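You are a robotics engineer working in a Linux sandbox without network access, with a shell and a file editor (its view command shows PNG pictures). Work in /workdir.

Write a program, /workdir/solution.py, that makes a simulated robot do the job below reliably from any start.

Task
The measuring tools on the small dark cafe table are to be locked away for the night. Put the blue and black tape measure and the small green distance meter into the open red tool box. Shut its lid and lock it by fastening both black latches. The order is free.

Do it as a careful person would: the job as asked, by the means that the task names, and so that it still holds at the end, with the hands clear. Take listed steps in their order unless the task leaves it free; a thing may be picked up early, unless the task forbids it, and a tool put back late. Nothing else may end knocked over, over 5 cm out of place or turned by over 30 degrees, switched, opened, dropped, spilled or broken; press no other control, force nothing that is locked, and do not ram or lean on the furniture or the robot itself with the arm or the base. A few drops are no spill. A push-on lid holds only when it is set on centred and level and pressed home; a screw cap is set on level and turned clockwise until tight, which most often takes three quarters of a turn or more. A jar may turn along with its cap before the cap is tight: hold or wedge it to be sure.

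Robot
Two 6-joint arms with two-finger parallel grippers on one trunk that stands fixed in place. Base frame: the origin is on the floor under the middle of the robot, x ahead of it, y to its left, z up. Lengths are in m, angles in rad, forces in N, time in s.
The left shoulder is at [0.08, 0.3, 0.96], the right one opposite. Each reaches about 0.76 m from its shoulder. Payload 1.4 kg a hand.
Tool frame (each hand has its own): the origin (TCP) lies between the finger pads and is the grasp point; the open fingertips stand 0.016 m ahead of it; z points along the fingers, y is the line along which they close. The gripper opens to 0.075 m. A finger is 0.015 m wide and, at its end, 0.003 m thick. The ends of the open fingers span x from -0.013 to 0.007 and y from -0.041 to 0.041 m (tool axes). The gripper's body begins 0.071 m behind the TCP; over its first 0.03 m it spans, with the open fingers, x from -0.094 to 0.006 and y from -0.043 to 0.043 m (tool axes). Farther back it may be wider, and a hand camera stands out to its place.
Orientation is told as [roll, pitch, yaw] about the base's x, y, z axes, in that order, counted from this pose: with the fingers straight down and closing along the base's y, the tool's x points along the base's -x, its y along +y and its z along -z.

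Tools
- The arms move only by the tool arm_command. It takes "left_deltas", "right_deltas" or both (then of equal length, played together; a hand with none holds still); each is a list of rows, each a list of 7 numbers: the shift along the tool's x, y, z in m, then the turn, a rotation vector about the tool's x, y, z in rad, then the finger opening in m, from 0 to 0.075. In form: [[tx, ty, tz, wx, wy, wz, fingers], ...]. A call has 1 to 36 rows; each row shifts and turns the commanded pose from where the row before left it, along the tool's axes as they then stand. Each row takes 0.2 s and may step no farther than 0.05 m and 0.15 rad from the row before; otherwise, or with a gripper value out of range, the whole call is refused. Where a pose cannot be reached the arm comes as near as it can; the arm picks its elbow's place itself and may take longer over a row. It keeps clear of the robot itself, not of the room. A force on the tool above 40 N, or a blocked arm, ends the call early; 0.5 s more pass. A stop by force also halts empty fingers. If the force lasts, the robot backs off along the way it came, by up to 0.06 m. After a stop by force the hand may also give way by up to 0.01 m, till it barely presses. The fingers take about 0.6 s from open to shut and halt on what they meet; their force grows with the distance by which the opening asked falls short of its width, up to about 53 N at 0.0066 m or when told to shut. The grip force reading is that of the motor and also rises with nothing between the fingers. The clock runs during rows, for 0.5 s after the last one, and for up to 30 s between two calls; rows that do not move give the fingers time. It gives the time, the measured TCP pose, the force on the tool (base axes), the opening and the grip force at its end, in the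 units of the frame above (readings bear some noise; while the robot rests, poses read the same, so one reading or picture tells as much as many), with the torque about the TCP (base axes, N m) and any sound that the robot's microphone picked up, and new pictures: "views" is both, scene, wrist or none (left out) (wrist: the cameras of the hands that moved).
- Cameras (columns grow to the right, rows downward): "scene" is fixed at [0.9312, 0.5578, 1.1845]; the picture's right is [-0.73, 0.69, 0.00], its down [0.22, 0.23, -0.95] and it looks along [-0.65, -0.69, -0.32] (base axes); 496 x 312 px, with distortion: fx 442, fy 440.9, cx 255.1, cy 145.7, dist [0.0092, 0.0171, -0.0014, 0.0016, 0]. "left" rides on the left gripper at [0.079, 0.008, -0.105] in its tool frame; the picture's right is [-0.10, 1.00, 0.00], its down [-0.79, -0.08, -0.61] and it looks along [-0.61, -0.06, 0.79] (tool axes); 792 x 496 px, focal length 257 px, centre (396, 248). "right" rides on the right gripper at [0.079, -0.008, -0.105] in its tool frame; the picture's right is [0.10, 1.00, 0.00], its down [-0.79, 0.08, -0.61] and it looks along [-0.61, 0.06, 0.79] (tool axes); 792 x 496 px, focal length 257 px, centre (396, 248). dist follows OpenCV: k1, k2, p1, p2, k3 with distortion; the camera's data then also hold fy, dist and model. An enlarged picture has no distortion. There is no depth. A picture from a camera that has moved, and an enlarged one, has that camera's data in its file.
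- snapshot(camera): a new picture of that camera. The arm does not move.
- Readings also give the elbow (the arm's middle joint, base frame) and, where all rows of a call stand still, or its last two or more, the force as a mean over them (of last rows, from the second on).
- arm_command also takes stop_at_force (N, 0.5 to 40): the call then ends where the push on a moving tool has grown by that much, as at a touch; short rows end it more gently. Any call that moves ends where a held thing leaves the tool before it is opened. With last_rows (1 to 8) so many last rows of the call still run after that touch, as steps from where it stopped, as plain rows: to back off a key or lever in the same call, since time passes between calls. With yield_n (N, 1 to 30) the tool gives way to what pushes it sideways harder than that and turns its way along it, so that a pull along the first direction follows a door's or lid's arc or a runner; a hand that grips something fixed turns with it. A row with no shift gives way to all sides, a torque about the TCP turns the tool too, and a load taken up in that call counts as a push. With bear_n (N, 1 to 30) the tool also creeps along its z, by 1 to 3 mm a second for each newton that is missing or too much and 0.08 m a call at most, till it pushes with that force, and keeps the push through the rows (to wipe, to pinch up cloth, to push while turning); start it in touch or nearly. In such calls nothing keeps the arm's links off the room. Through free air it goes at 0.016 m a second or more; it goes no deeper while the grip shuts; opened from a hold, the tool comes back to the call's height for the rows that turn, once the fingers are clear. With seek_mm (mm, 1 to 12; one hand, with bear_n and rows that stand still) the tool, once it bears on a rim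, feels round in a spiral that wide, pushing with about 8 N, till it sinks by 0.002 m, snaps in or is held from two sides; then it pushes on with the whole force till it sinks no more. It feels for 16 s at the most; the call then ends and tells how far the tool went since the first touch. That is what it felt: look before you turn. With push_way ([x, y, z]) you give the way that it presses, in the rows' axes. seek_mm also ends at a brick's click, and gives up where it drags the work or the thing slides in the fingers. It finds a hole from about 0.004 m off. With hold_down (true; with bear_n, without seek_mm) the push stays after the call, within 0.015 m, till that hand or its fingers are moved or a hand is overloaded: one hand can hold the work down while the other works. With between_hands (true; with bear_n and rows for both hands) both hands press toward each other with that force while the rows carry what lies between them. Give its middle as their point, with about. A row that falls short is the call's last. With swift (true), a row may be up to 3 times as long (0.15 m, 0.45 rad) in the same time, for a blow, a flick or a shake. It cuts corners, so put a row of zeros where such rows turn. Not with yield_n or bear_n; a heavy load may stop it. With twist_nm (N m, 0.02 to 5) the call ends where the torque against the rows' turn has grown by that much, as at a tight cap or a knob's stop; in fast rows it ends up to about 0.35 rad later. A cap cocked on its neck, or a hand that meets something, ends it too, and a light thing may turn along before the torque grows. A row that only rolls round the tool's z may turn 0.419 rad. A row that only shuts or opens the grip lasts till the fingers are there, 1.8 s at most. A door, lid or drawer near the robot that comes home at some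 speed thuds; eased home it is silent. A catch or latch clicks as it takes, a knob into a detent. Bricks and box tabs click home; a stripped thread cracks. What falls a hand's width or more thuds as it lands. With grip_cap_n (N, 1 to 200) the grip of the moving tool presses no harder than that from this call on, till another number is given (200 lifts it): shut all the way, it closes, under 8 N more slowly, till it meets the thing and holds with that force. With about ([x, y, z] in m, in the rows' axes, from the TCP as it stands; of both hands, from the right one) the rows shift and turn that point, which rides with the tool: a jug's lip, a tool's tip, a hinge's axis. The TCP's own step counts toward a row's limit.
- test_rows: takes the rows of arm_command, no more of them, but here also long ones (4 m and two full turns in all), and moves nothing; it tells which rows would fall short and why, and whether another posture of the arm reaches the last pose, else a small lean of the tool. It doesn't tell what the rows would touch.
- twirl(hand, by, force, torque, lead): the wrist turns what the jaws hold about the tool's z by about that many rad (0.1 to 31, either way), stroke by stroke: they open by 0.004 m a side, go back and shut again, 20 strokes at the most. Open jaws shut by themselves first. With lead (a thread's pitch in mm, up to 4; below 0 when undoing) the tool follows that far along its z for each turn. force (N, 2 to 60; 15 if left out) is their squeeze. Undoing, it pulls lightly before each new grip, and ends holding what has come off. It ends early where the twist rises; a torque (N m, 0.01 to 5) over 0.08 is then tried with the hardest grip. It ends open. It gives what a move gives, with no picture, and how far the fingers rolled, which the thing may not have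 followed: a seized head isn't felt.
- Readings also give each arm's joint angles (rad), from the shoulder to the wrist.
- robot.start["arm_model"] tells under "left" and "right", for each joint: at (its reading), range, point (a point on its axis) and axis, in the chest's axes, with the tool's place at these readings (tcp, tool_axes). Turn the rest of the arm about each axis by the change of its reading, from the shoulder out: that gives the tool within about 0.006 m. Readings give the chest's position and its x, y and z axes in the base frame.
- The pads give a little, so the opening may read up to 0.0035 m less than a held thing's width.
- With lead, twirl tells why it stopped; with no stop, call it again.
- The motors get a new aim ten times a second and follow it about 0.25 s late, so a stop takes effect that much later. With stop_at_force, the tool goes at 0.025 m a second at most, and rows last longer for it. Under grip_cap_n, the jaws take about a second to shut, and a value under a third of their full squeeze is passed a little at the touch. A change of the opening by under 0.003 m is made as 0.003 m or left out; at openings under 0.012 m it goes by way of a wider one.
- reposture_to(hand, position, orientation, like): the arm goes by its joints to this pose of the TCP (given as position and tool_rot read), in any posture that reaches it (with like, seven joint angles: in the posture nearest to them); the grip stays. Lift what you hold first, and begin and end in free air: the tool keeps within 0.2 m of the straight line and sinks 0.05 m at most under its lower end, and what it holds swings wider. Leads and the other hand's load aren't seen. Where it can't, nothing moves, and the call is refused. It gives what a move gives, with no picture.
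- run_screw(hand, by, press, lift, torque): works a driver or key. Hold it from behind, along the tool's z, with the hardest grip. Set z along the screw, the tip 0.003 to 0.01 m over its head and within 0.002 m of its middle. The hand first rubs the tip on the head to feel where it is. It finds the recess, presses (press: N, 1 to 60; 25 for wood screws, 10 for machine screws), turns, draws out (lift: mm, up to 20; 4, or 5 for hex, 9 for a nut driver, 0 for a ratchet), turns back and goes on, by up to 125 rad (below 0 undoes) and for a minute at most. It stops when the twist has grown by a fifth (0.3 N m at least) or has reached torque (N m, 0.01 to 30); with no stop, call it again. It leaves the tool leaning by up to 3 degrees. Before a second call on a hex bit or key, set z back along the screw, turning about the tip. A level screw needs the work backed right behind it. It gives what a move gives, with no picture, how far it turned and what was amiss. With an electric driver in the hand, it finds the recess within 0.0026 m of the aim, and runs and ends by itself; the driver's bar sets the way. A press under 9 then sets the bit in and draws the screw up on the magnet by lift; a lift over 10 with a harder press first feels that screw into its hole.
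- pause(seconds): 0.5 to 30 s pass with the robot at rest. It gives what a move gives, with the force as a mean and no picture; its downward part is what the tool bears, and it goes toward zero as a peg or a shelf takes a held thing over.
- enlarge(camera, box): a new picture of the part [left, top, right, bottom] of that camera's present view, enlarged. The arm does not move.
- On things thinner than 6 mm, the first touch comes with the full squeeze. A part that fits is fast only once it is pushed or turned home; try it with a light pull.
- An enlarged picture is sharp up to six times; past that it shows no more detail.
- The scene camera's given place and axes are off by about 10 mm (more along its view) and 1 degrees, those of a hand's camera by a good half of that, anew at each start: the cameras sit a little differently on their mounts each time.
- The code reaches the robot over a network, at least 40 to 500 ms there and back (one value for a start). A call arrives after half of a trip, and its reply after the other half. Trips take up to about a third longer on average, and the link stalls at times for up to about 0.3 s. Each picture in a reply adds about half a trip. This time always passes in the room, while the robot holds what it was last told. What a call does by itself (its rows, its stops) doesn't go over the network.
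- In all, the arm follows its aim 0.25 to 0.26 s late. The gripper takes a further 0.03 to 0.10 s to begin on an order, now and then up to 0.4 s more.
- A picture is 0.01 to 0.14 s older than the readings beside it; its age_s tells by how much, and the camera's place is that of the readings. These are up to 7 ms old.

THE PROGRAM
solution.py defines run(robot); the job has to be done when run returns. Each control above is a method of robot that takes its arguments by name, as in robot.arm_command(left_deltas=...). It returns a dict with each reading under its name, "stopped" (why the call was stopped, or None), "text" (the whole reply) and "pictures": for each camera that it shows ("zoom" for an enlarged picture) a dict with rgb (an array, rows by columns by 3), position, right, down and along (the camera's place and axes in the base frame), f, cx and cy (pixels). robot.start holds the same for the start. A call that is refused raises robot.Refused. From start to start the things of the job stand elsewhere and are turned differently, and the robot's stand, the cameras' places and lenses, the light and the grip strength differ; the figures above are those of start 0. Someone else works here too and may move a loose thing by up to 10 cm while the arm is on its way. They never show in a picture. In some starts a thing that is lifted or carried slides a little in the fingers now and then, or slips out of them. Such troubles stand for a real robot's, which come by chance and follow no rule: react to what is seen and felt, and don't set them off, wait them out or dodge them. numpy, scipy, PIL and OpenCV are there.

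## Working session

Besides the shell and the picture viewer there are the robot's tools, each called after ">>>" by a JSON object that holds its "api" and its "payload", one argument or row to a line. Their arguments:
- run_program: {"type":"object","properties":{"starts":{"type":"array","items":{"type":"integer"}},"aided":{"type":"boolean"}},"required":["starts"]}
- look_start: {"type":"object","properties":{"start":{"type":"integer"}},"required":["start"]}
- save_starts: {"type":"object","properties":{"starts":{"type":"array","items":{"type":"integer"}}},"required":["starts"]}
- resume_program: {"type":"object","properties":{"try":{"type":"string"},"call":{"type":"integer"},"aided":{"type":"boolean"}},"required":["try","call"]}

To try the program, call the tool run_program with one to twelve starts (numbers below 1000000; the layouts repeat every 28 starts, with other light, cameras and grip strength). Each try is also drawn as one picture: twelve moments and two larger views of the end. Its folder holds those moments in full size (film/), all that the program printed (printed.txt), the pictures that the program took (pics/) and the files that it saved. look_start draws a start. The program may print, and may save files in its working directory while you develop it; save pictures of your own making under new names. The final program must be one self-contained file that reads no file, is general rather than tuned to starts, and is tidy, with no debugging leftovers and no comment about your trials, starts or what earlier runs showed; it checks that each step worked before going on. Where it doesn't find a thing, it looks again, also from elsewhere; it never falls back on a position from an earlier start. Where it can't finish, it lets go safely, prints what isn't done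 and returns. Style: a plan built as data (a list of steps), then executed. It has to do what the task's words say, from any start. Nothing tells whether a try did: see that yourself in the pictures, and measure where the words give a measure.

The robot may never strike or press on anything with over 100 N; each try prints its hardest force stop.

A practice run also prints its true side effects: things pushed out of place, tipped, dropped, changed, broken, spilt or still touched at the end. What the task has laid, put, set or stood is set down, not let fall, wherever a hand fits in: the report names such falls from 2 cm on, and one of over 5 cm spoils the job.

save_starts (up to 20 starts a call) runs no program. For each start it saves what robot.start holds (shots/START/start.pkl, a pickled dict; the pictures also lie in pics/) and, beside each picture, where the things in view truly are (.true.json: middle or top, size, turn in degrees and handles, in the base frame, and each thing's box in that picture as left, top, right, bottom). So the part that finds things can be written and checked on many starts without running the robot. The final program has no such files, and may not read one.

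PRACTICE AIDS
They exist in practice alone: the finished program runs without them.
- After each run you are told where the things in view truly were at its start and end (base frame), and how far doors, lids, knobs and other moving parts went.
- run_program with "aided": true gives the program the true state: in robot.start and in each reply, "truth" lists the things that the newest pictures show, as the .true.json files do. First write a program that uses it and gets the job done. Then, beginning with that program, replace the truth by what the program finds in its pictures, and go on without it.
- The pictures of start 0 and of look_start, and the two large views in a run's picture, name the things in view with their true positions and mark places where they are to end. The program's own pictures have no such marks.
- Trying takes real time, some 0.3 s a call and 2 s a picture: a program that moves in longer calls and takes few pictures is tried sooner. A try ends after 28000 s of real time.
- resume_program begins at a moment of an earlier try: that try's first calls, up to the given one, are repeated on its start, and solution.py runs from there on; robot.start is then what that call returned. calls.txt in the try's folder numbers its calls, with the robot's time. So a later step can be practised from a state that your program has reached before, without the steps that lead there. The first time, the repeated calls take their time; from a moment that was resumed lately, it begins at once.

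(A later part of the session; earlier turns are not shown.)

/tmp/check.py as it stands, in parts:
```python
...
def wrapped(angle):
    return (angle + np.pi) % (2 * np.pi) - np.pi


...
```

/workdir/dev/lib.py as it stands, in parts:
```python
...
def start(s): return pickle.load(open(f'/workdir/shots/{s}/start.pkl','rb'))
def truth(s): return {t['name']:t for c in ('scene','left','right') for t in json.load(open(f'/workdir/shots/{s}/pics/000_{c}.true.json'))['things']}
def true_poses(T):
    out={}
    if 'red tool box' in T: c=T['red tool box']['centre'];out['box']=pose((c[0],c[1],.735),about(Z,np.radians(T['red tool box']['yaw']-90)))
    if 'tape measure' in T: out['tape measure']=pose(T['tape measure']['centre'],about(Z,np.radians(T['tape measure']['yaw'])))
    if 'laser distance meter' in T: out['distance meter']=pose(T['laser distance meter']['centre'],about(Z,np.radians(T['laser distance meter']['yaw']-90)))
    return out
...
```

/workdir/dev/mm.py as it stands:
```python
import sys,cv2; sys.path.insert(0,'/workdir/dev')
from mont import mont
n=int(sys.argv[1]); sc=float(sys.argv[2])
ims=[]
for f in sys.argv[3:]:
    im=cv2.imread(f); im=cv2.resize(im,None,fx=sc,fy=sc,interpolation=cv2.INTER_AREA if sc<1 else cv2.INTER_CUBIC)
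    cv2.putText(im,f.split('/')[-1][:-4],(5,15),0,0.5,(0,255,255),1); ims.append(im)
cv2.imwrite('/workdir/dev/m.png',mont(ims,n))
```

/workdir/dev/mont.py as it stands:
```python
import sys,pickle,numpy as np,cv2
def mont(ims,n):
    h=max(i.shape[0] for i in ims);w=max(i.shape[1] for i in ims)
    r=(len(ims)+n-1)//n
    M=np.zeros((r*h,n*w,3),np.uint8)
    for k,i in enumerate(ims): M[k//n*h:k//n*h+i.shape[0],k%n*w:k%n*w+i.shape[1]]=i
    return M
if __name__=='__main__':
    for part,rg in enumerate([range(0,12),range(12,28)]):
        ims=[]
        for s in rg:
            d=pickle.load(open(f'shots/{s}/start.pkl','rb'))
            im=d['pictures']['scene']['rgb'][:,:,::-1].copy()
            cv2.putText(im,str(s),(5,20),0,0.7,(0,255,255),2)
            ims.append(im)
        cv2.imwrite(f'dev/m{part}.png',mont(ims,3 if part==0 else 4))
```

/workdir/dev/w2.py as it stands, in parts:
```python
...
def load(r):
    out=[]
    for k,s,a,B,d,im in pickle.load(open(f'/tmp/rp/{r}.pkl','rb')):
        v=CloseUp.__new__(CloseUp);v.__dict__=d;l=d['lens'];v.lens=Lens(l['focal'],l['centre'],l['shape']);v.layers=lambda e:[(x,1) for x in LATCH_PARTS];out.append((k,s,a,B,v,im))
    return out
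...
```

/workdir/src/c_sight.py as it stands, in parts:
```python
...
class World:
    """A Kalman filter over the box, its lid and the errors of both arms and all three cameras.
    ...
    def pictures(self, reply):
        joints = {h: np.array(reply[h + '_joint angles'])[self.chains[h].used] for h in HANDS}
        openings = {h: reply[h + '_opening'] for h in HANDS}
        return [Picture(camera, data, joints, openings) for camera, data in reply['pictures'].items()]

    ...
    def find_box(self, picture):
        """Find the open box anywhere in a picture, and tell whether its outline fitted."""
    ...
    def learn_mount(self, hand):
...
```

View /workdir/dev/m.png

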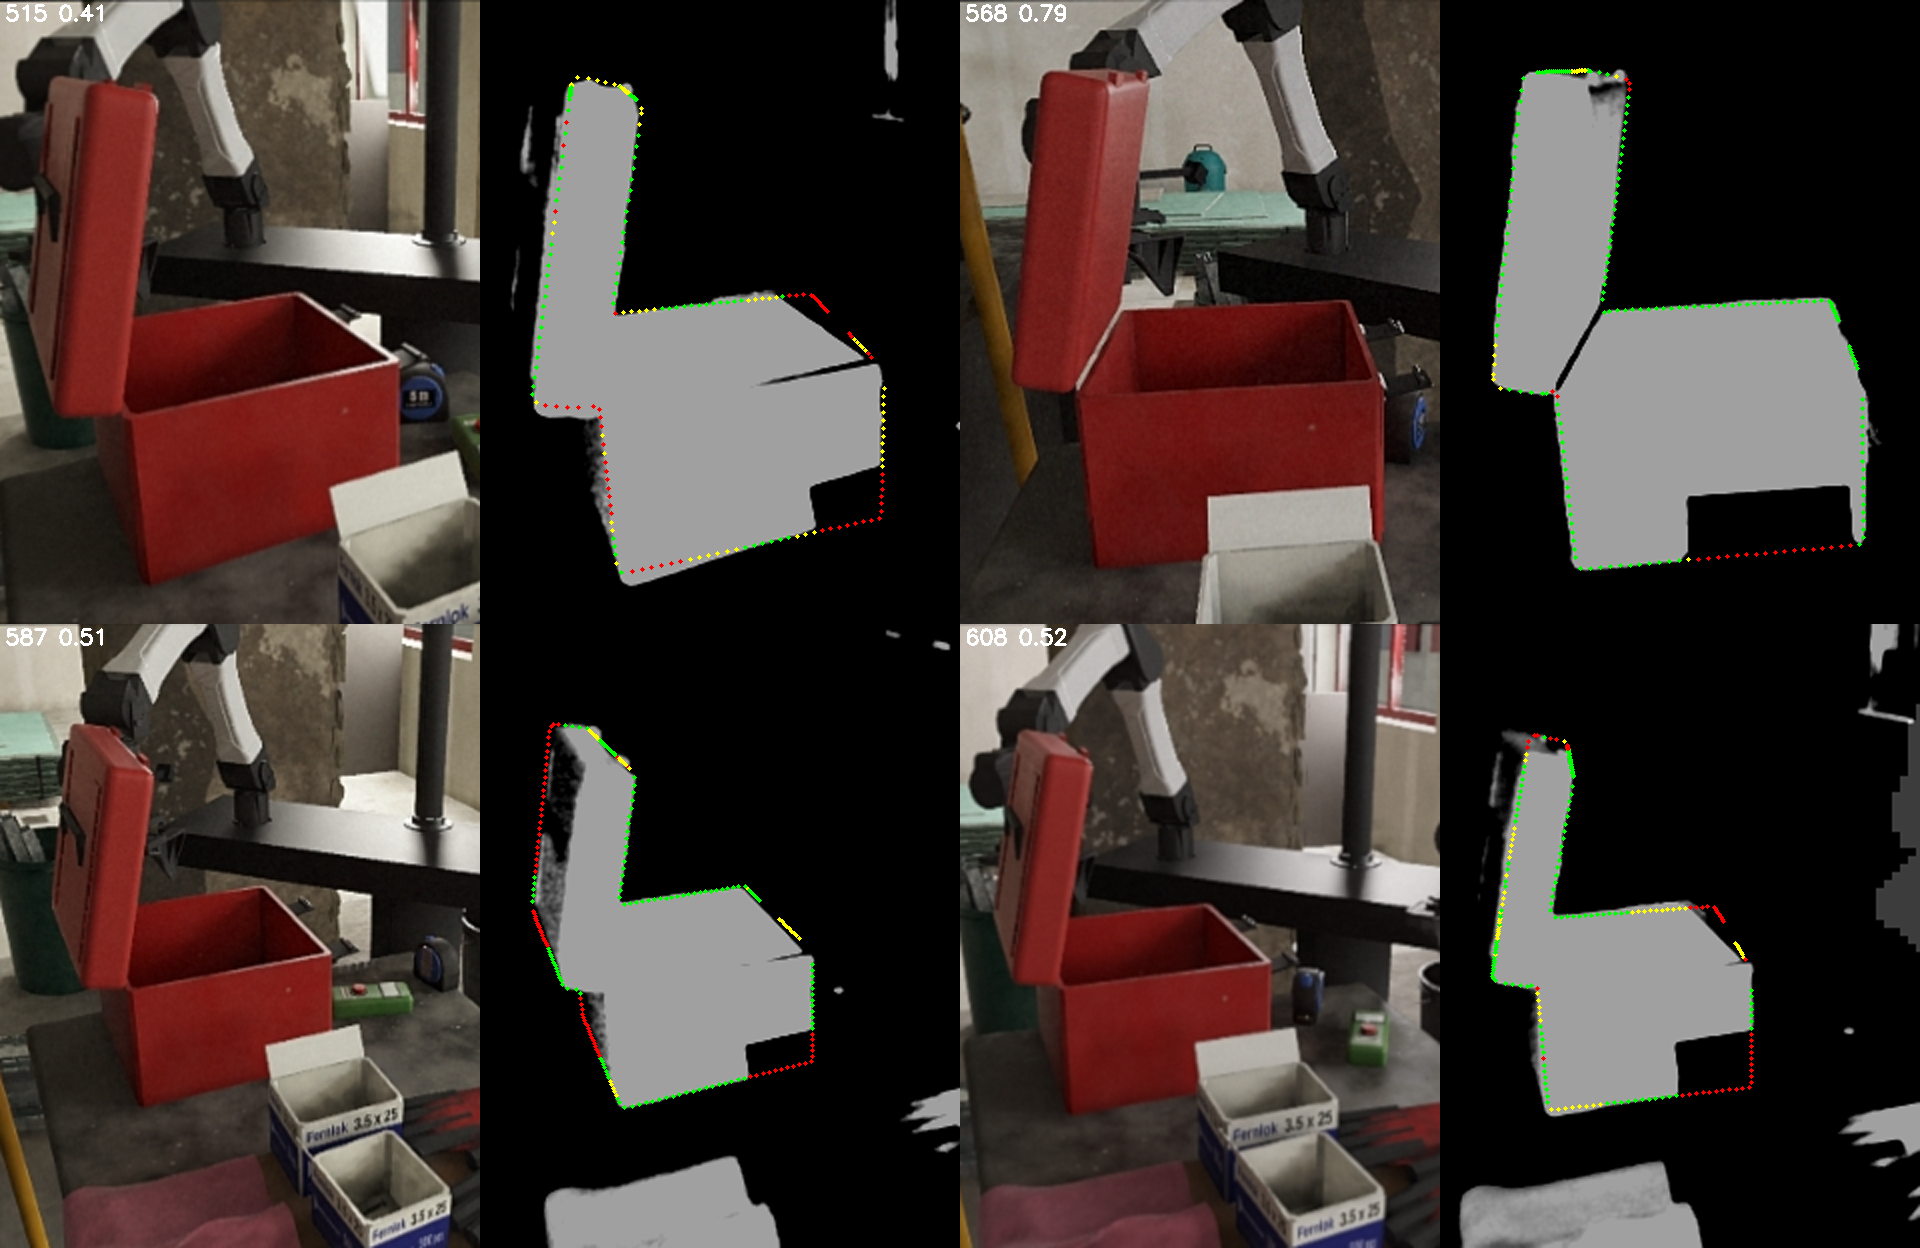

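```bash
cd /workdir && cat > dev/q11.py <<'EOF'
exec(open('/workdir/dev/lib.py').read())
for s in map(int,sys.argv[1:]):
    S=start(s);TP=true_poses(truth(s));B=TP['box'];r=f'{s} '
    for c in('scene','left','right'):
        W=World(S);P={p.camera:p for p in W.pictures(S)};p=P[c]
        fits=[];ad=W.adopt
        W.adopt=lambda p,f:(fits.append(f),ad(p,f))[1]
        t=time.time()
        if c!='scene':
            W.portraits[c].append(p);W.learn_mount(c)
        ok=W.find_box(p);f=fits[-1]
        e=np.r_[np.linalg.norm((W.box(f.state)-B)[:3,3])*1000,np.degrees(wrapped(f.state[3]-math.atan2(B[1,0],B[0,0])))] if f.state is not None else np.zeros(2)
        r+=f'| {c[0]} {int(ok)} {f.share:.2f} {f.marks:3d} {f.surprise:4.1f} e {e[0]:4.0f} {e[1]:4.0f} {time.time()-t:.1f}s '
    print(r,flush=True)
EOF
export OMP_NUM_THREADS=1 OPENBLAS_NUM_THREADS=1; (python3 dev/q11.py 515 518 545 568 576 500 501 502 503 504 505 506 > /tmp/a.txt &  python3 dev/q11.py 581 587 608 531 591 507 508 509 510 511 512 513 > /tmp/b.txt; wait); cat /tmp/a.txt /tmp/b.txt
```

```text
515 | s 0 0.42 228  1.2 e   20   -7 0.7s | l 1 0.83  36  0.2 e   52   11 1.0s | r 1 0.91  65  0.2 e    6    1 1.0s 
518 | s 0 0.39 241  2.9 e   20   14 0.6s | l 1 0.90  89  1.3 e   27   -2 1.1s | r 1 0.91  66  0.6 e    4    0 1.2s 
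545 | s 0 0.31 177  7.4 e  493  112 0.7s | l 0 0.48  33  0.7 e    4    1 1.2s | r 1 0.91  64  4.6 e    9   -2 1.3s 
568 | s 1 0.78 213  0.8 e   10    0 0.7s | l 1 0.75  81  0.4 e   81   -1 1.1s | r 1 0.86  44  2.9 e   18   -2 1.0s 
576 | s 0 0.53 174  1.1 e   22    2 0.9s | l 1 0.90  88  1.5 e   38   -3 1.1s | r 1 0.91  66  0.7 e    6    1 1.1s 
500 | s 1 0.72 198  0.2 e   42    1 0.6s | l 1 0.90  91  1.4 e   34   -4 1.1s | r 1 0.79  29  0.5 e   19   86 1.0s 
501 | s 1 0.81 106  0.7 e   23   -1 0.6s | l 1 0.85  82  0.5 e    5   -0 1.1s | r 1 0.89  61  0.0 e   10    3 1.2s 
502 | s 1 0.66 223  0.7 e   13   -0 0.9s | l 1 0.84  38  0.1 e   22   -4 1.1s | r 1 0.88  49  2.0 e   12   -2 0.8s 
503 | s 1 0.78 219  2.0 e   13    1 0.6s | l 1 0.80  30  0.3 e   36    0 1.1s | r 1 0.86  78  1.7 e   14   -2 1.1s 
504 | s 1 0.95 149  1.2 e   19   -1 0.6s | l 1 0.93  85  2.5 e   24   -3 1.2s | r 1 0.91  67  1.6 e    9    1 1.1s 
505 | s 1 0.80 218  2.2 e   19    1 0.6s | l 1 0.88  94  0.7 e   64   -5 1.0s | r 1 0.90  62  0.9 e    4   -1 1.2s 
506 | s 1 0.82 212  1.7 e   15    1 0.6s | l 1 0.62  42  0.7 e   17   -2 1.1s | r 1 0.81  57  3.9 e   31    3 1.1s 
581 | s 0 0.45 227  3.5 e   37  -11 0.7s | l 1 0.71  90  0.4 e   22    1 1.0s | r 1 0.91  69  1.4 e   12    2 1.0s 
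587 | s 0 0.50 222  3.4 e   33    1 0.5s | l 1 0.85  40  0.6 e   16    1 1.1s | r 1 0.84  76  2.8 e   13   -2 1.1s 
608 | s 0 0.53 227 10.2 e   36   -9 0.7s | l 1 0.86  42  0.3 e   20    3 1.2s | r 1 0.87  46  0.3 e    9   89 1.2s 
531 | s 0 0.19 107  4.5 e  165  -38 0.6s | l 1 0.81  31  0.0 e   21    0 1.1s | r 1 0.83  78  5.9 e    7   -1 1.1s 
591 | s 1 0.85  78 13.8 e   40    1 0.8s | l 1 0.84  88  5.1 e   48    2 1.2s | r 1 0.81  64  5.2 e    6   -3 1.1s 
507 | s 1 0.88 144  1.0 e   10    0 0.6s | l 1 0.88  92  4.6 e   56    1 1.1s | r 0 0.42  78  9.1 e   43   86 1.2s 
508 | s 1 0.92 120  0.1 e   12    0 0.6s | l 1 0.87  46  0.5 e   35   -2 1.1s | r 1 0.90  58  0.5 e   20    3 1.2s 
509 | s 1 0.87 112  1.5 e    9    0 0.6s | l 0 0.52  31  0.0 e   27    3 1.1s | r 1 0.86  74  0.8 e   11   -1 1.1s 
510 | s 1 0.79 219  0.9 e   12    1 0.6s | l 1 0.72  87  2.4 e   67    1 1.1s | r 1 0.81  72  0.3 e   16    2 1.2s 
511 | s 1 0.84 221  0.3 e   15   -0 0.7s | l 1 0.83  36  0.4 e    7    0 1.1s | r 1 0.88  48  0.1 e    8    1 0.8s 
512 | s 1 0.86 214  3.3 e   33    2 0.6s | l 1 0.79  97  3.0 e   58   -0 1.1s | r 1 0.84  45  2.4 e   17   -2 1.0s 
513 | s 1 0.75 224  1.2 e   24    1 0.6s | l 1 0.83  35  0.9 e    9    1 1.1s | r 1 0.88  51  2.1 e   14    1 0.8s 
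```

```bash
cd /workdir && python3 dev/mm.py 3 0.6 shots/531/pics/000_{scene,left,right}.png shots/545/pics/000_{scene,left,right}.png shots/591/pics/000_{scene,left,right}.png shots/515/pics/000_{scene,left,right}.png
```

```text
(no output)
```

View /workdir/dev/m.png

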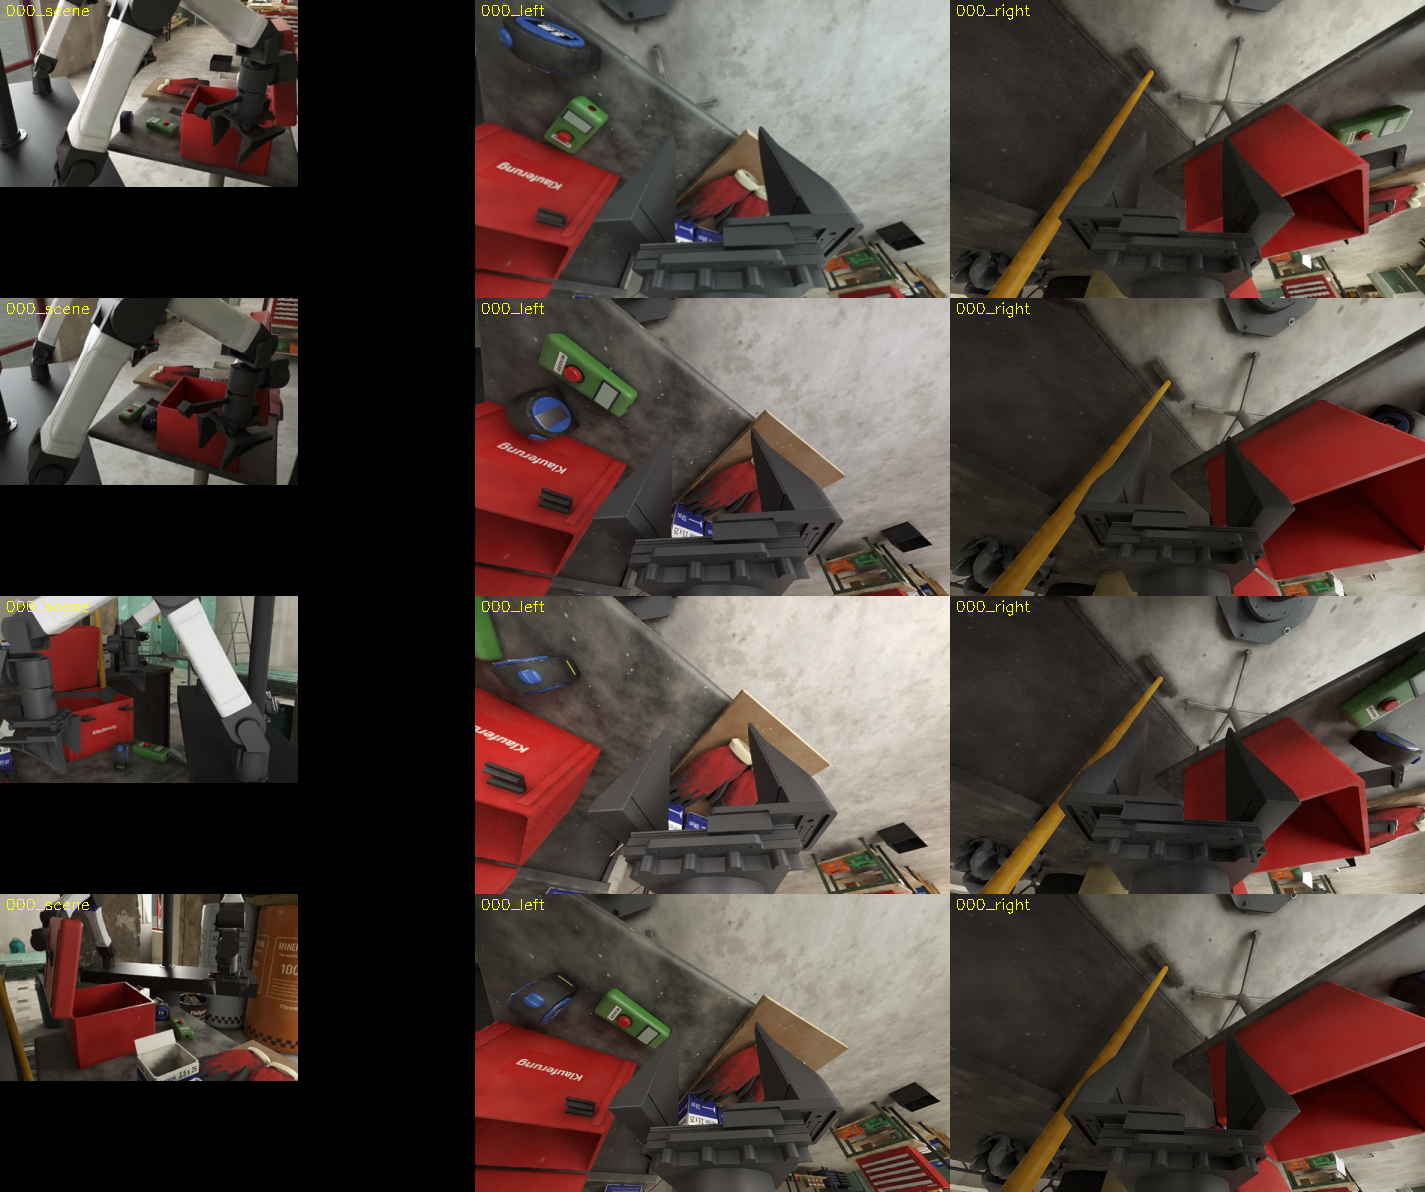

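```bash
cd /workdir && cat src/e_arms.py && cat dev/wrap.py
```

```text
# ---------------------------------------------------------------- moving the arms

JOINT_DRAG = np.array([0.004, 0.0095, 0.0065, 0.0055, 0.0055, 0.0045])
Load = namedtuple('Load', 'thing hold width packer')


class Arms:
    """Turns planned postures into the robot's rows and keeps track of both hands.

    A soft joint lags behind its aim: by a drag against its last motion, and by a sag under load.
    The aims lead by both.
    """

    def __init__(self, robot, world):
        self.robot, self.world, self.reply = robot, world, robot.start
        self.grips = {hand: min(WIDE, self.opening(hand)) for hand in HANDS}
        self.aims = {hand: self.joints(hand) for hand in HANDS}
        self.drags = {hand: np.zeros(6) for hand in HANDS}
        self.sags = {hand: np.zeros(6) for hand in HANDS}
        self.loads = {hand: None for hand in HANDS}
        self.clicks, self.surveyed = 0, set()

    def joints(self, hand):
        return np.array(self.reply[hand + '_joint angles'])[self.world.chains[hand].used]

    def tool(self, hand):
        return self.world.arm(hand).forward(self.joints(hand))

    def opening(self, hand):
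        return self.reply[hand + '_opening']

    def body(self, hand):
        load = self.loads[hand]
        opening = self.opening(hand) if load else self.grips[hand]
        return Body(self.world.arm(hand), opening, load_points(load.thing, load.hold) if load else None)

    def obstacles(self, hand, hollow=False, without=None):
        if self.loads[hand]:
            without = self.loads[hand].thing
        return obstacles_for(self.world, hand, self.joints(other_hand(hand)), hollow, without)

    def is_wary(self, hand):
        """Whether an empty hand has to reckon with a thing that may stand anywhere on the table."""
        return not self.loads[hand] and any(thing.pose is None for thing in self.world.things)

    def travel_obstacles(self, hand):
        anywhere = block(self.world.box(), (TABLE_X[0], TABLE_Y[0], 0), (TABLE_X[1], TABLE_Y[1], 0.05))
        return self.obstacles(hand) + [anywhere] * self.is_wary(hand)

    def make_up(self, hand):
        """From now on, lead by the hand's present lag."""
        self.sags[hand] = (self.aims[hand] - self.drags[hand] - self.joints(hand)).clip(-0.06, 0.06)

    def led(self, hand, path):
        """The aims that make the arm go through some postures."""
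        before, aims = self.aims[hand] - self.sags[hand] - self.drags[hand], []
        for posture in path:
            self.drags[hand] = (self.drags[hand] + 2 * (posture - before)).clip(-JOINT_DRAG, JOINT_DRAG)
            aims.append(posture + self.sags[hand] + self.drags[hand])
            before = posture
        return aims

    def moves(self, hand, aims):
        tools = self.world.chains[hand].forward(np.vstack([self.aims[hand], aims]))
        return six_of(inverse(tools[:-1]) @ tools[1:])

    def play(self, aims, paces, wait=1):
        """Go through aims, with one hand or both, by a pace a row; give the trouble that ended it early."""
        clocks, steps = {}, {}
        aims = {hand: np.clip(aims[hand], *(self.world.chains[hand].limits + (0.015, -0.015)).T) for hand in aims}
        for hand in aims:
            lengths = np.linalg.norm(self.moves(hand, aims[hand]).reshape(-1, 2, 3), axis=2) * (1, 0.29)
            clocks[hand] = np.r_[0, np.cumsum(lengths.max(1) / paces + 1e-6)]
        count = math.ceil(max(clock[-1] for clock in clocks.values()))
        for hand, clock in clocks.items():
            ticks = np.arange(1, count + wait + 1) * clock[-1] / count
            steps[hand] = np.c_[tuple(np.interp(ticks, clock, angles)
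                                      for angles in np.vstack([self.aims[hand], aims[hand]]).T)]
        for first in range(0, count + wait, 36):
            part = {hand: steps[hand][first:first + 36] for hand in aims}
            self.reply = self.robot.arm_command(**{
                hand + '_deltas': [[*move.tolist(), self.grips[hand]] for move in self.moves(hand, part[hand])]
                for hand in aims})
            stop = self.stop_of(' and '.join(aims))
            self.clicks += 'click' in self.reply['text']
            for hand in aims:
                if 'the measured one' in self.reply['text']:
                    self.sags[hand], self.drags[hand] = np.zeros((2, 6))
                    self.surveyed.discard(hand)
                    self.world.unsettle(0.005)
                self.aims[hand] = self.joints(hand) + self.sags[hand] + self.drags[hand] if stop else part[hand][-1]
            stop = self.lost_load() or stop
            if stop:
                return stop
        return None

    def stop_of(self, hands):
        if self.reply['stopped']:
            return Stuck(f'the {hands} arm stopped: {self.reply["stopped"]}')
        if 'out of reach' in self.reply['text']:
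            return OutOfReach(f'the {hands} arm fell short')
        return None

    def lost_load(self):
        """Take note of a thing that has left the fingers, and tell of it."""
        for hand, load in self.loads.items():
            if load and self.opening(hand) < load.width - 0.012:
                self.loads[hand] = load.thing.pose = None
                return Stuck(f'the {load.thing.name} slipped out')
        return None

    def strain(self, postures, forces):
        """Let the fingertips, which touch something at these postures, press on it with these forces."""
        return self.play({hand: [self.world.chains[hand].straining(postures[hand], force) + self.sags[hand]]
                          for hand, force in forces.items()}, 0.012, 3)

    def glide(self, hand, path, paces):
        """Go through postures in one go."""
        stop = self.play({hand: self.led(hand, path)}, paces)
        if stop:
            raise stop

    def paces(self, hand, path, obstacles):
        paces = np.clip(0.7 * self.body(hand).gaps(path, obstacles).min(1), 0.011, 0.038)
        return ndimage.minimum_filter1d(paces, 5)

    def follow(self, hand, path, obstacles):
        """Go through a tight place, stretch by stretch, making up for the lag before each."""
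        paces = self.paces(hand, path, obstacles)
        for stretch in np.array_split(np.arange(len(path)), len(path) // 7 + 1):
            self.make_up(hand)
            self.glide(hand, path[stretch], paces[stretch])

    def is_at(self, hand, posture, distance, angle):
        return near(self.tool(hand), self.world.arm(hand).forward(posture), distance, angle)

    def settle(self, hand, posture):
        """Take out what is left of the lag at a posture."""
        if not self.is_at(hand, posture, 0.002, 0.015):
            self.make_up(hand)
            self.glide(hand, [posture], 0.01)

    def travel(self, hand, posture):
        """Go to a posture through the open air."""
        stop = None
        for _ in range(3):
            if self.is_at(hand, posture, *((0.015, 0.1) if stop else (0.003, 0.02))):
                return
            obstacles = self.travel_obstacles(hand)
            path = way_between(self.body(hand), obstacles, self.joints(hand), posture)
            if not self.loads[hand] and np.abs(self.aims[hand] - self.joints(hand)).max() > 0.045:
                self.aims[hand] = self.joints(hand)
            self.make_up(hand)
            self.sags[hand] *= self.loads[hand] is not None
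            stop = self.play({hand: self.led(hand, path)}, self.paces(hand, path, obstacles))
            if not isinstance(stop, OutOfReach):
                break
        if stop:
            raise stop

    def set_grip(self, hand, opening):
        if abs(opening - self.grips[hand]) > 0.002:
            self.grips[hand] = float(opening)
            self.play({hand: [self.aims[hand]]}, 0.01, 0)

    def rise(self, hand, length=0.0):
        """Leave a tight place: upward or, where the fingers lie level, backward."""
        tool = self.tool(hand)
        height = tool[2, 3] - self.world.box()[2, 3]
        hollow = self.world.over_box(tool[:3, 3]) and height < BOX_HEIGHT + 0.06 and self.world.lid > 0.8
        if hollow or self.is_wary(hand):
            length = max(length, (BOX_HEIGHT + 0.04 if hollow else 0.11) - height)
        way = Z if length or tool[2, 2] < -0.6 or self.loads[hand] else -tool[:3, 2]
        obstacles = self.obstacles(hand, hollow)
        path = way_out(self.body(hand), obstacles, self.joints(hand), way, length)
        try:
            if len(path) > 1:
                self.follow(hand, path[1:], obstacles)
        except OutOfReach:
            if self.body(hand).gaps(self.joints(hand), self.obstacles(hand)).min() < 0:
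                raise

    def is_resting(self, hand):
        return np.abs(AT_REST - self.joints(hand)).max() < 0.1

    def rest(self, hand):
        if not self.is_resting(hand):
            self.rise(hand)
            self.travel(hand, AT_REST)

    def snap(self, camera):
        return self.world.pictures({**self.reply, 'pictures': self.robot.snapshot(camera=camera)['pictures']})[0]

    def look(self, camera):
        """A new picture, with the box's outline in it taken in."""
        picture = self.snap(camera)
        with ExitStack() as stack:
            for hand, load in self.loads.items():
                if load:
                    stack.enter_context(supposing(load.thing, self.tool(hand) @ load.hold))
            self.world.learn(picture)
        return picture
# dev wrapper: logs all calls (replayable), writes a trace file and overlays
import traceback
class Logged:
    def __init__(s,robot,replay=None):
        s._r=robot;s._log=[];s._replay=replay;s.start=robot.start if robot else replay[0][2];s._log.append(('start',{},s.start));s.Refused=getattr(robot,'Refused',ValueError);s._truth={t['name']:t for t in s.start.get('truth',[]) if 'centre' in t}
    def __getattr__(s,name):
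        def call(**kw):
            if s._replay:
                if len(s._log)>=len(s._replay): raise SystemExit('replay over')
                n,k,r=s._replay[len(s._log)]
                if n!=name: raise SystemExit(f'replay diverged at {len(s._log)} {n} {name}')
            else:
                if name=='arm_command' and DROPS: kw=drop(kw)
                r=getattr(s._r,name)(**kw)
            s._log.append((name,kw,r))
            for t in [t for t in r.get('truth',[]) if 'centre' in t]:
                o=s._truth.get(t['name']);s._truth[t['name']]=t
                if o and t['name'] in('tape measure','laser distance meter','red tool box') and 'left_position' in r:
                    d=np.subtract(t['centre'],o['centre']);dy=(t['yaw']-o['yaw']+90)%180-90
                    if (np.linalg.norm(d)>.008 or abs(dy)>6) and min(np.linalg.norm(np.subtract(t['centre'],r[h+'_position'])) for h in HANDS)>.045: T('MOVED',t['name'],(d*1000).round(),round(dy))
            if name=='arm_command':
                h='left' if 'left_deltas' in kw else 'right';odd=[l for l in r['text'].split('\n') if not l.startswith(('time','left_','right_','chest','left joints','right joints','truth'))]
                T(f"#{len(s._log)-1} t{r['time']:.0f} {h[0]} n{len(kw[h+'_deltas'])} p{np.array(r[h+'_position'])*100} F{np.array(r[h+'_force'])} o{r[h+'_opening']}",r['stopped'] or '',*[o[:200] for o in odd],depth=2)
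            return r
        return call
TR=[];DROPS=0;ARMS=[];RNG=np.random.default_rng(int(time.time()*1000)%100000);DROPPED=set()
def drop(kw):
    # practice only: lets the held thing go once on its way, to try the recovery
    A=ARMS[-1] if ARMS else None
    for h in HANDS:
        if A and A.loads[h] and h+'_deltas' in kw and A.loads[h].thing.name not in DROPPED and any(f.name=='travel' for f in traceback.extract_stack()):
            rows=[list(r) for r in kw[h+'_deltas']]
            if len(rows)<8: continue
            DROPPED.add(A.loads[h].thing.name);k=int(RNG.integers(1,len(rows)-1));rows=rows[:k+2]
            for r in rows[k:]: r[6]=min(.075,A.loads[h].width+.008)
            A.robot._r.arm_command(**{h+'_deltas':rows});T('PRINT DROP',k,len(kw[h+'_deltas']));C=A.world.chains[h];P=C.forward(A.aims[h])
            for r in rows: P=P@nudge(np.array(r[:6]))
            A.resync=(h,C.solve(P))
            return {h+'_deltas':[[0]*7]*3}
    return kw
def T(*a,depth=0):
    st=[f.name for f in traceback.extract_stack() if '/src/f_' in f.filename or '/src/g_e' in f.filename]
    TR.append(' '.join(map(str,a))+('  <'+'/'.join(st[-2:])+'>' if depth else ''))
PICS=[];FR=[]
def flush():
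    import os;os.makedirs('ov',exist_ok=True)
    for p,k,im in PICS: cv2.imwrite(f'ov/{k:03d}{p.camera[0]}.jpg',im)
    PICS.clear()
def instrument(L):
    def wrap(cls,name,after):
        f=getattr(cls,name)
        def g(self,*a,**k):
            r=f(self,*a,**k);after(self,r,*a,**k);return r
        setattr(cls,name,g)
    def err(W,t):
        TP=true_poses(L._truth)
        if t.pose is None: return 'None'
        b=spot(inverse(W.box()),t.pose[:3,3])*1000;out=f'at {b.round()} up{np.argmax(np.abs(t.pose[2,:3]))}'
        if t.name in TP and 'box' in TP:
            P=W.box()@inverse(TP['box'])@TP[t.name];R=P[:3,:3].T@t.pose[:3,:3]
            out+=f' err {((t.pose-P)[:3,3]*1000).round()} {(np.degrees(np.arctan2(R[1,0],R[0,0]))+90)%180-90:.0f}'
        return out
    def aft(what):
        def f(W,r,t,p):
            T(f'   {what} {t.name[0]} {p.camera} {r} {np.array(getattr(p,"note",0))} {err(W,t)}')
            if PICS and PICS[-1][0] is p: PICS[-1][2]=overlay(W,p)
        return f
    wrap(World,'confirm',aft('confirm'));wrap(World,'discover',aft('discover'))
    def latch(W,r,p,side):
        t=L._truth.get('red tool box %s latch'%('first','second')[side>0],{});T(f'   latch {side} {r} {np.array(p.note)} true',t.get('now'))
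    wrap(World,'measure_latch',latch)
    def strained(A,r,postures,forces):
        W=A.world;T('   strain',*[f"{h[0]} tip{(spot(inverse(W.box())@A.tool(h),(0,0,FINGERTIP))*1000).round()} ask{(f@W.box()[:3,:3]).round()} F{(np.array(A.reply.get(h+'_mean force',A.reply[h+'_force']))@W.box()[:3,:3]).round()}" for h,f in forces.items()])
    wrap(Arms,'strain',strained)
    def glided(A,r,h,path,paces):
        W=A.world;e=six_of(inverse(W.arm(h).forward(path[-1]))@A.tool(h));TR[-1]+=f" e{((A.tool(h)-W.arm(h).forward(path[-1]))[:3,3]*1000).round().astype(int)} {np.degrees(np.linalg.norm(e[3:])):.0f}"
    wrap(Arms,'glide',glided)
    import builtins
    globals()['print']=lambda *a:(builtins.print(*a),T('PRINT',*a))
    def looked(A,p,cam):
        W=A.world;T(f'#{len(L._log)-1} look {cam} {p.fitted} {np.array(getattr(p,"note",0))} box {W.state[:3]*1000} {np.degrees(W.state[3:5])}',depth=1);flush();PICS.append([p,len(L._log)-1,overlay(W,p)]);FR.append(dict(cam=cam,k=len(L._log)-1,reply={k:v for k,v in A.reply.items() if k not in('pictures','truth')},eye=p.eye,state=W.state.copy(),spread=W.spread.copy(),fitted=p.fitted,truth=dict(L._truth),poses=[t.pose for t in W.things],latches=dict(W.latches),held={h:l and (l.thing.name,l.hold) for h,l in A.loads.items()}))
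    wrap(Arms,'look',looked)
    wrap(Arms,'__init__',lambda A,*a:ARMS.append(A))
    def played(A,r,*a,**k):
        h=A.__dict__.pop('resync',None)
        if h: h,q=h;A.sags[h],A.drags[h]=np.zeros((2,6));A.aims[h]=q;A.surveyed.discard(h)
    wrap(Arms,'play',played)
    g=globals()
    for n in('plan_transfer','plan_sharing','plan_staging','plan_packing'):
        def mk(f,n):
            def w(*a,**k):
                r=f(*a,**k)
                if '/src/d_' not in traceback.extract_stack()[-2].filename: T('  ',n,'%.2f'%r.cost,*((a[1].name,r.grasp.hand,'%.2f pitch %.2f'%(r.grasp.cost,r.grasp.pitch),r.packer) if n=='plan_transfer' else (r.posture,)))
                return r
            return w
        g[n]=mk(g[n],n)
def finish(L,save=True):
    import os
    open('trace.txt','w').write('\n'.join(TR)+'\n');os.makedirs('ov',exist_ok=True)
    flush()
    if save: pickle.dump(L._log,open('log.pkl','wb'));pickle.dump(FR,open('frames.pkl','wb'))
def logged_run(robot,main,replay=None):
    L=Logged(robot,replay);instrument(L);t0=time.process_time()
    try: main(L)
    except Exception: e=traceback.format_exc();T(e);print(e[-600:])
    finally: T('cpu %.0f'%(time.process_time()-t0),'rss',__import__('resource').getrusage(0).ru_maxrss//1024);finish(L,replay is None)
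```

```bash
cd /workdir && python3 - <<'EOF'
import pickle,glob,numpy as np
np.set_printoptions(precision=2,suppress=True,linewidth=190)
O={}
for f in glob.glob('/workdir/dev/q7_*.pkl'): O.update(pickle.load(open(f,'rb')))
R=sorted((O[s]['share'],s) for s in O if O[s]['found'])
for sh,s in R[:30]: print(s,round(sh,2),O[s]['err'])
print([ (s,O[s]['err'][3].round(1)) for s in O if O[s]['found'] and abs(O[s]['err'][3])>2.2])
EOF
```

```text
614 0.33 [ 6.03 -2.24  5.85  0.4   0.06]
623 0.34 [ 6.97 -5.49 -4.27  1.28  0.03]
554 0.35 [-2.42 -8.06 -1.13  0.83 -0.27]
639 0.37 [-10.03  -3.85   8.69   0.04  -0.34]
565 0.37 [ -2.46 -19.39  -1.32   0.51  -0.44]
559 0.39 [-0.86 -4.65  0.02 -0.08  0.04]
548 0.41 [ 14.83  -2.78 -11.6    0.98  -0.25]
638 0.46 [ 7.26 -2.07 -3.97  0.31 -0.  ]
558 0.47 [-10.78  -9.    -1.78   0.16  -0.  ]
531 0.52 [ 288.61  399.09 -378.08   88.35  -22.01]
529 0.56 [-11.21  -8.95 -14.91  -2.15  -0.46]
530 0.58 [ 7.27  8.58 10.87  0.47 -0.35]
583 0.58 [ -6.63 -12.72   0.66  -0.13  -0.38]
569 0.6 [-6.08 -3.23 -4.14 -0.17  0.63]
567 0.66 [ -7.03 -15.91 -13.51  -0.06   0.66]
572 0.67 [-14.71  -4.47  -4.33   0.08   0.15]
523 0.68 [-1.03 -8.95  6.29  0.66  0.35]
621 0.68 [-16.41  -2.35  -5.13  -1.48  -0.14]
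502 0.69 [  5.91 -11.78   1.32  -0.12  -0.45]
636 0.73 [ -5.44  19.55 -10.17  -1.58   0.44]
564 0.74 [-4.71 -6.68  6.96  0.73  0.68]
500 0.75 [-27.76 -13.27 -29.39   1.03   1.99]
591 0.75 [  11.   -131.76  -48.74    5.7     3.59]
553 0.76 [ 7.26  2.27 10.96  1.3   0.5 ]
534 0.76 [-17.96 -10.57 -18.89  -1.67   0.13]
557 0.76 [-4.95 17.98  3.7  -0.22  0.56]
603 0.76 [-2.38 -7.76  2.98 -0.51 -0.22]
607 0.76 [-17.26   1.04  -3.85   0.43   0.69]
619 0.77 [ 11.45 -11.48  -2.71   1.02  -0.35]
551 0.77 [-16.88  -4.1  -15.88  -0.92   0.05]
[(531, np.float64(88.3)), (591, np.float64(5.7))]
```

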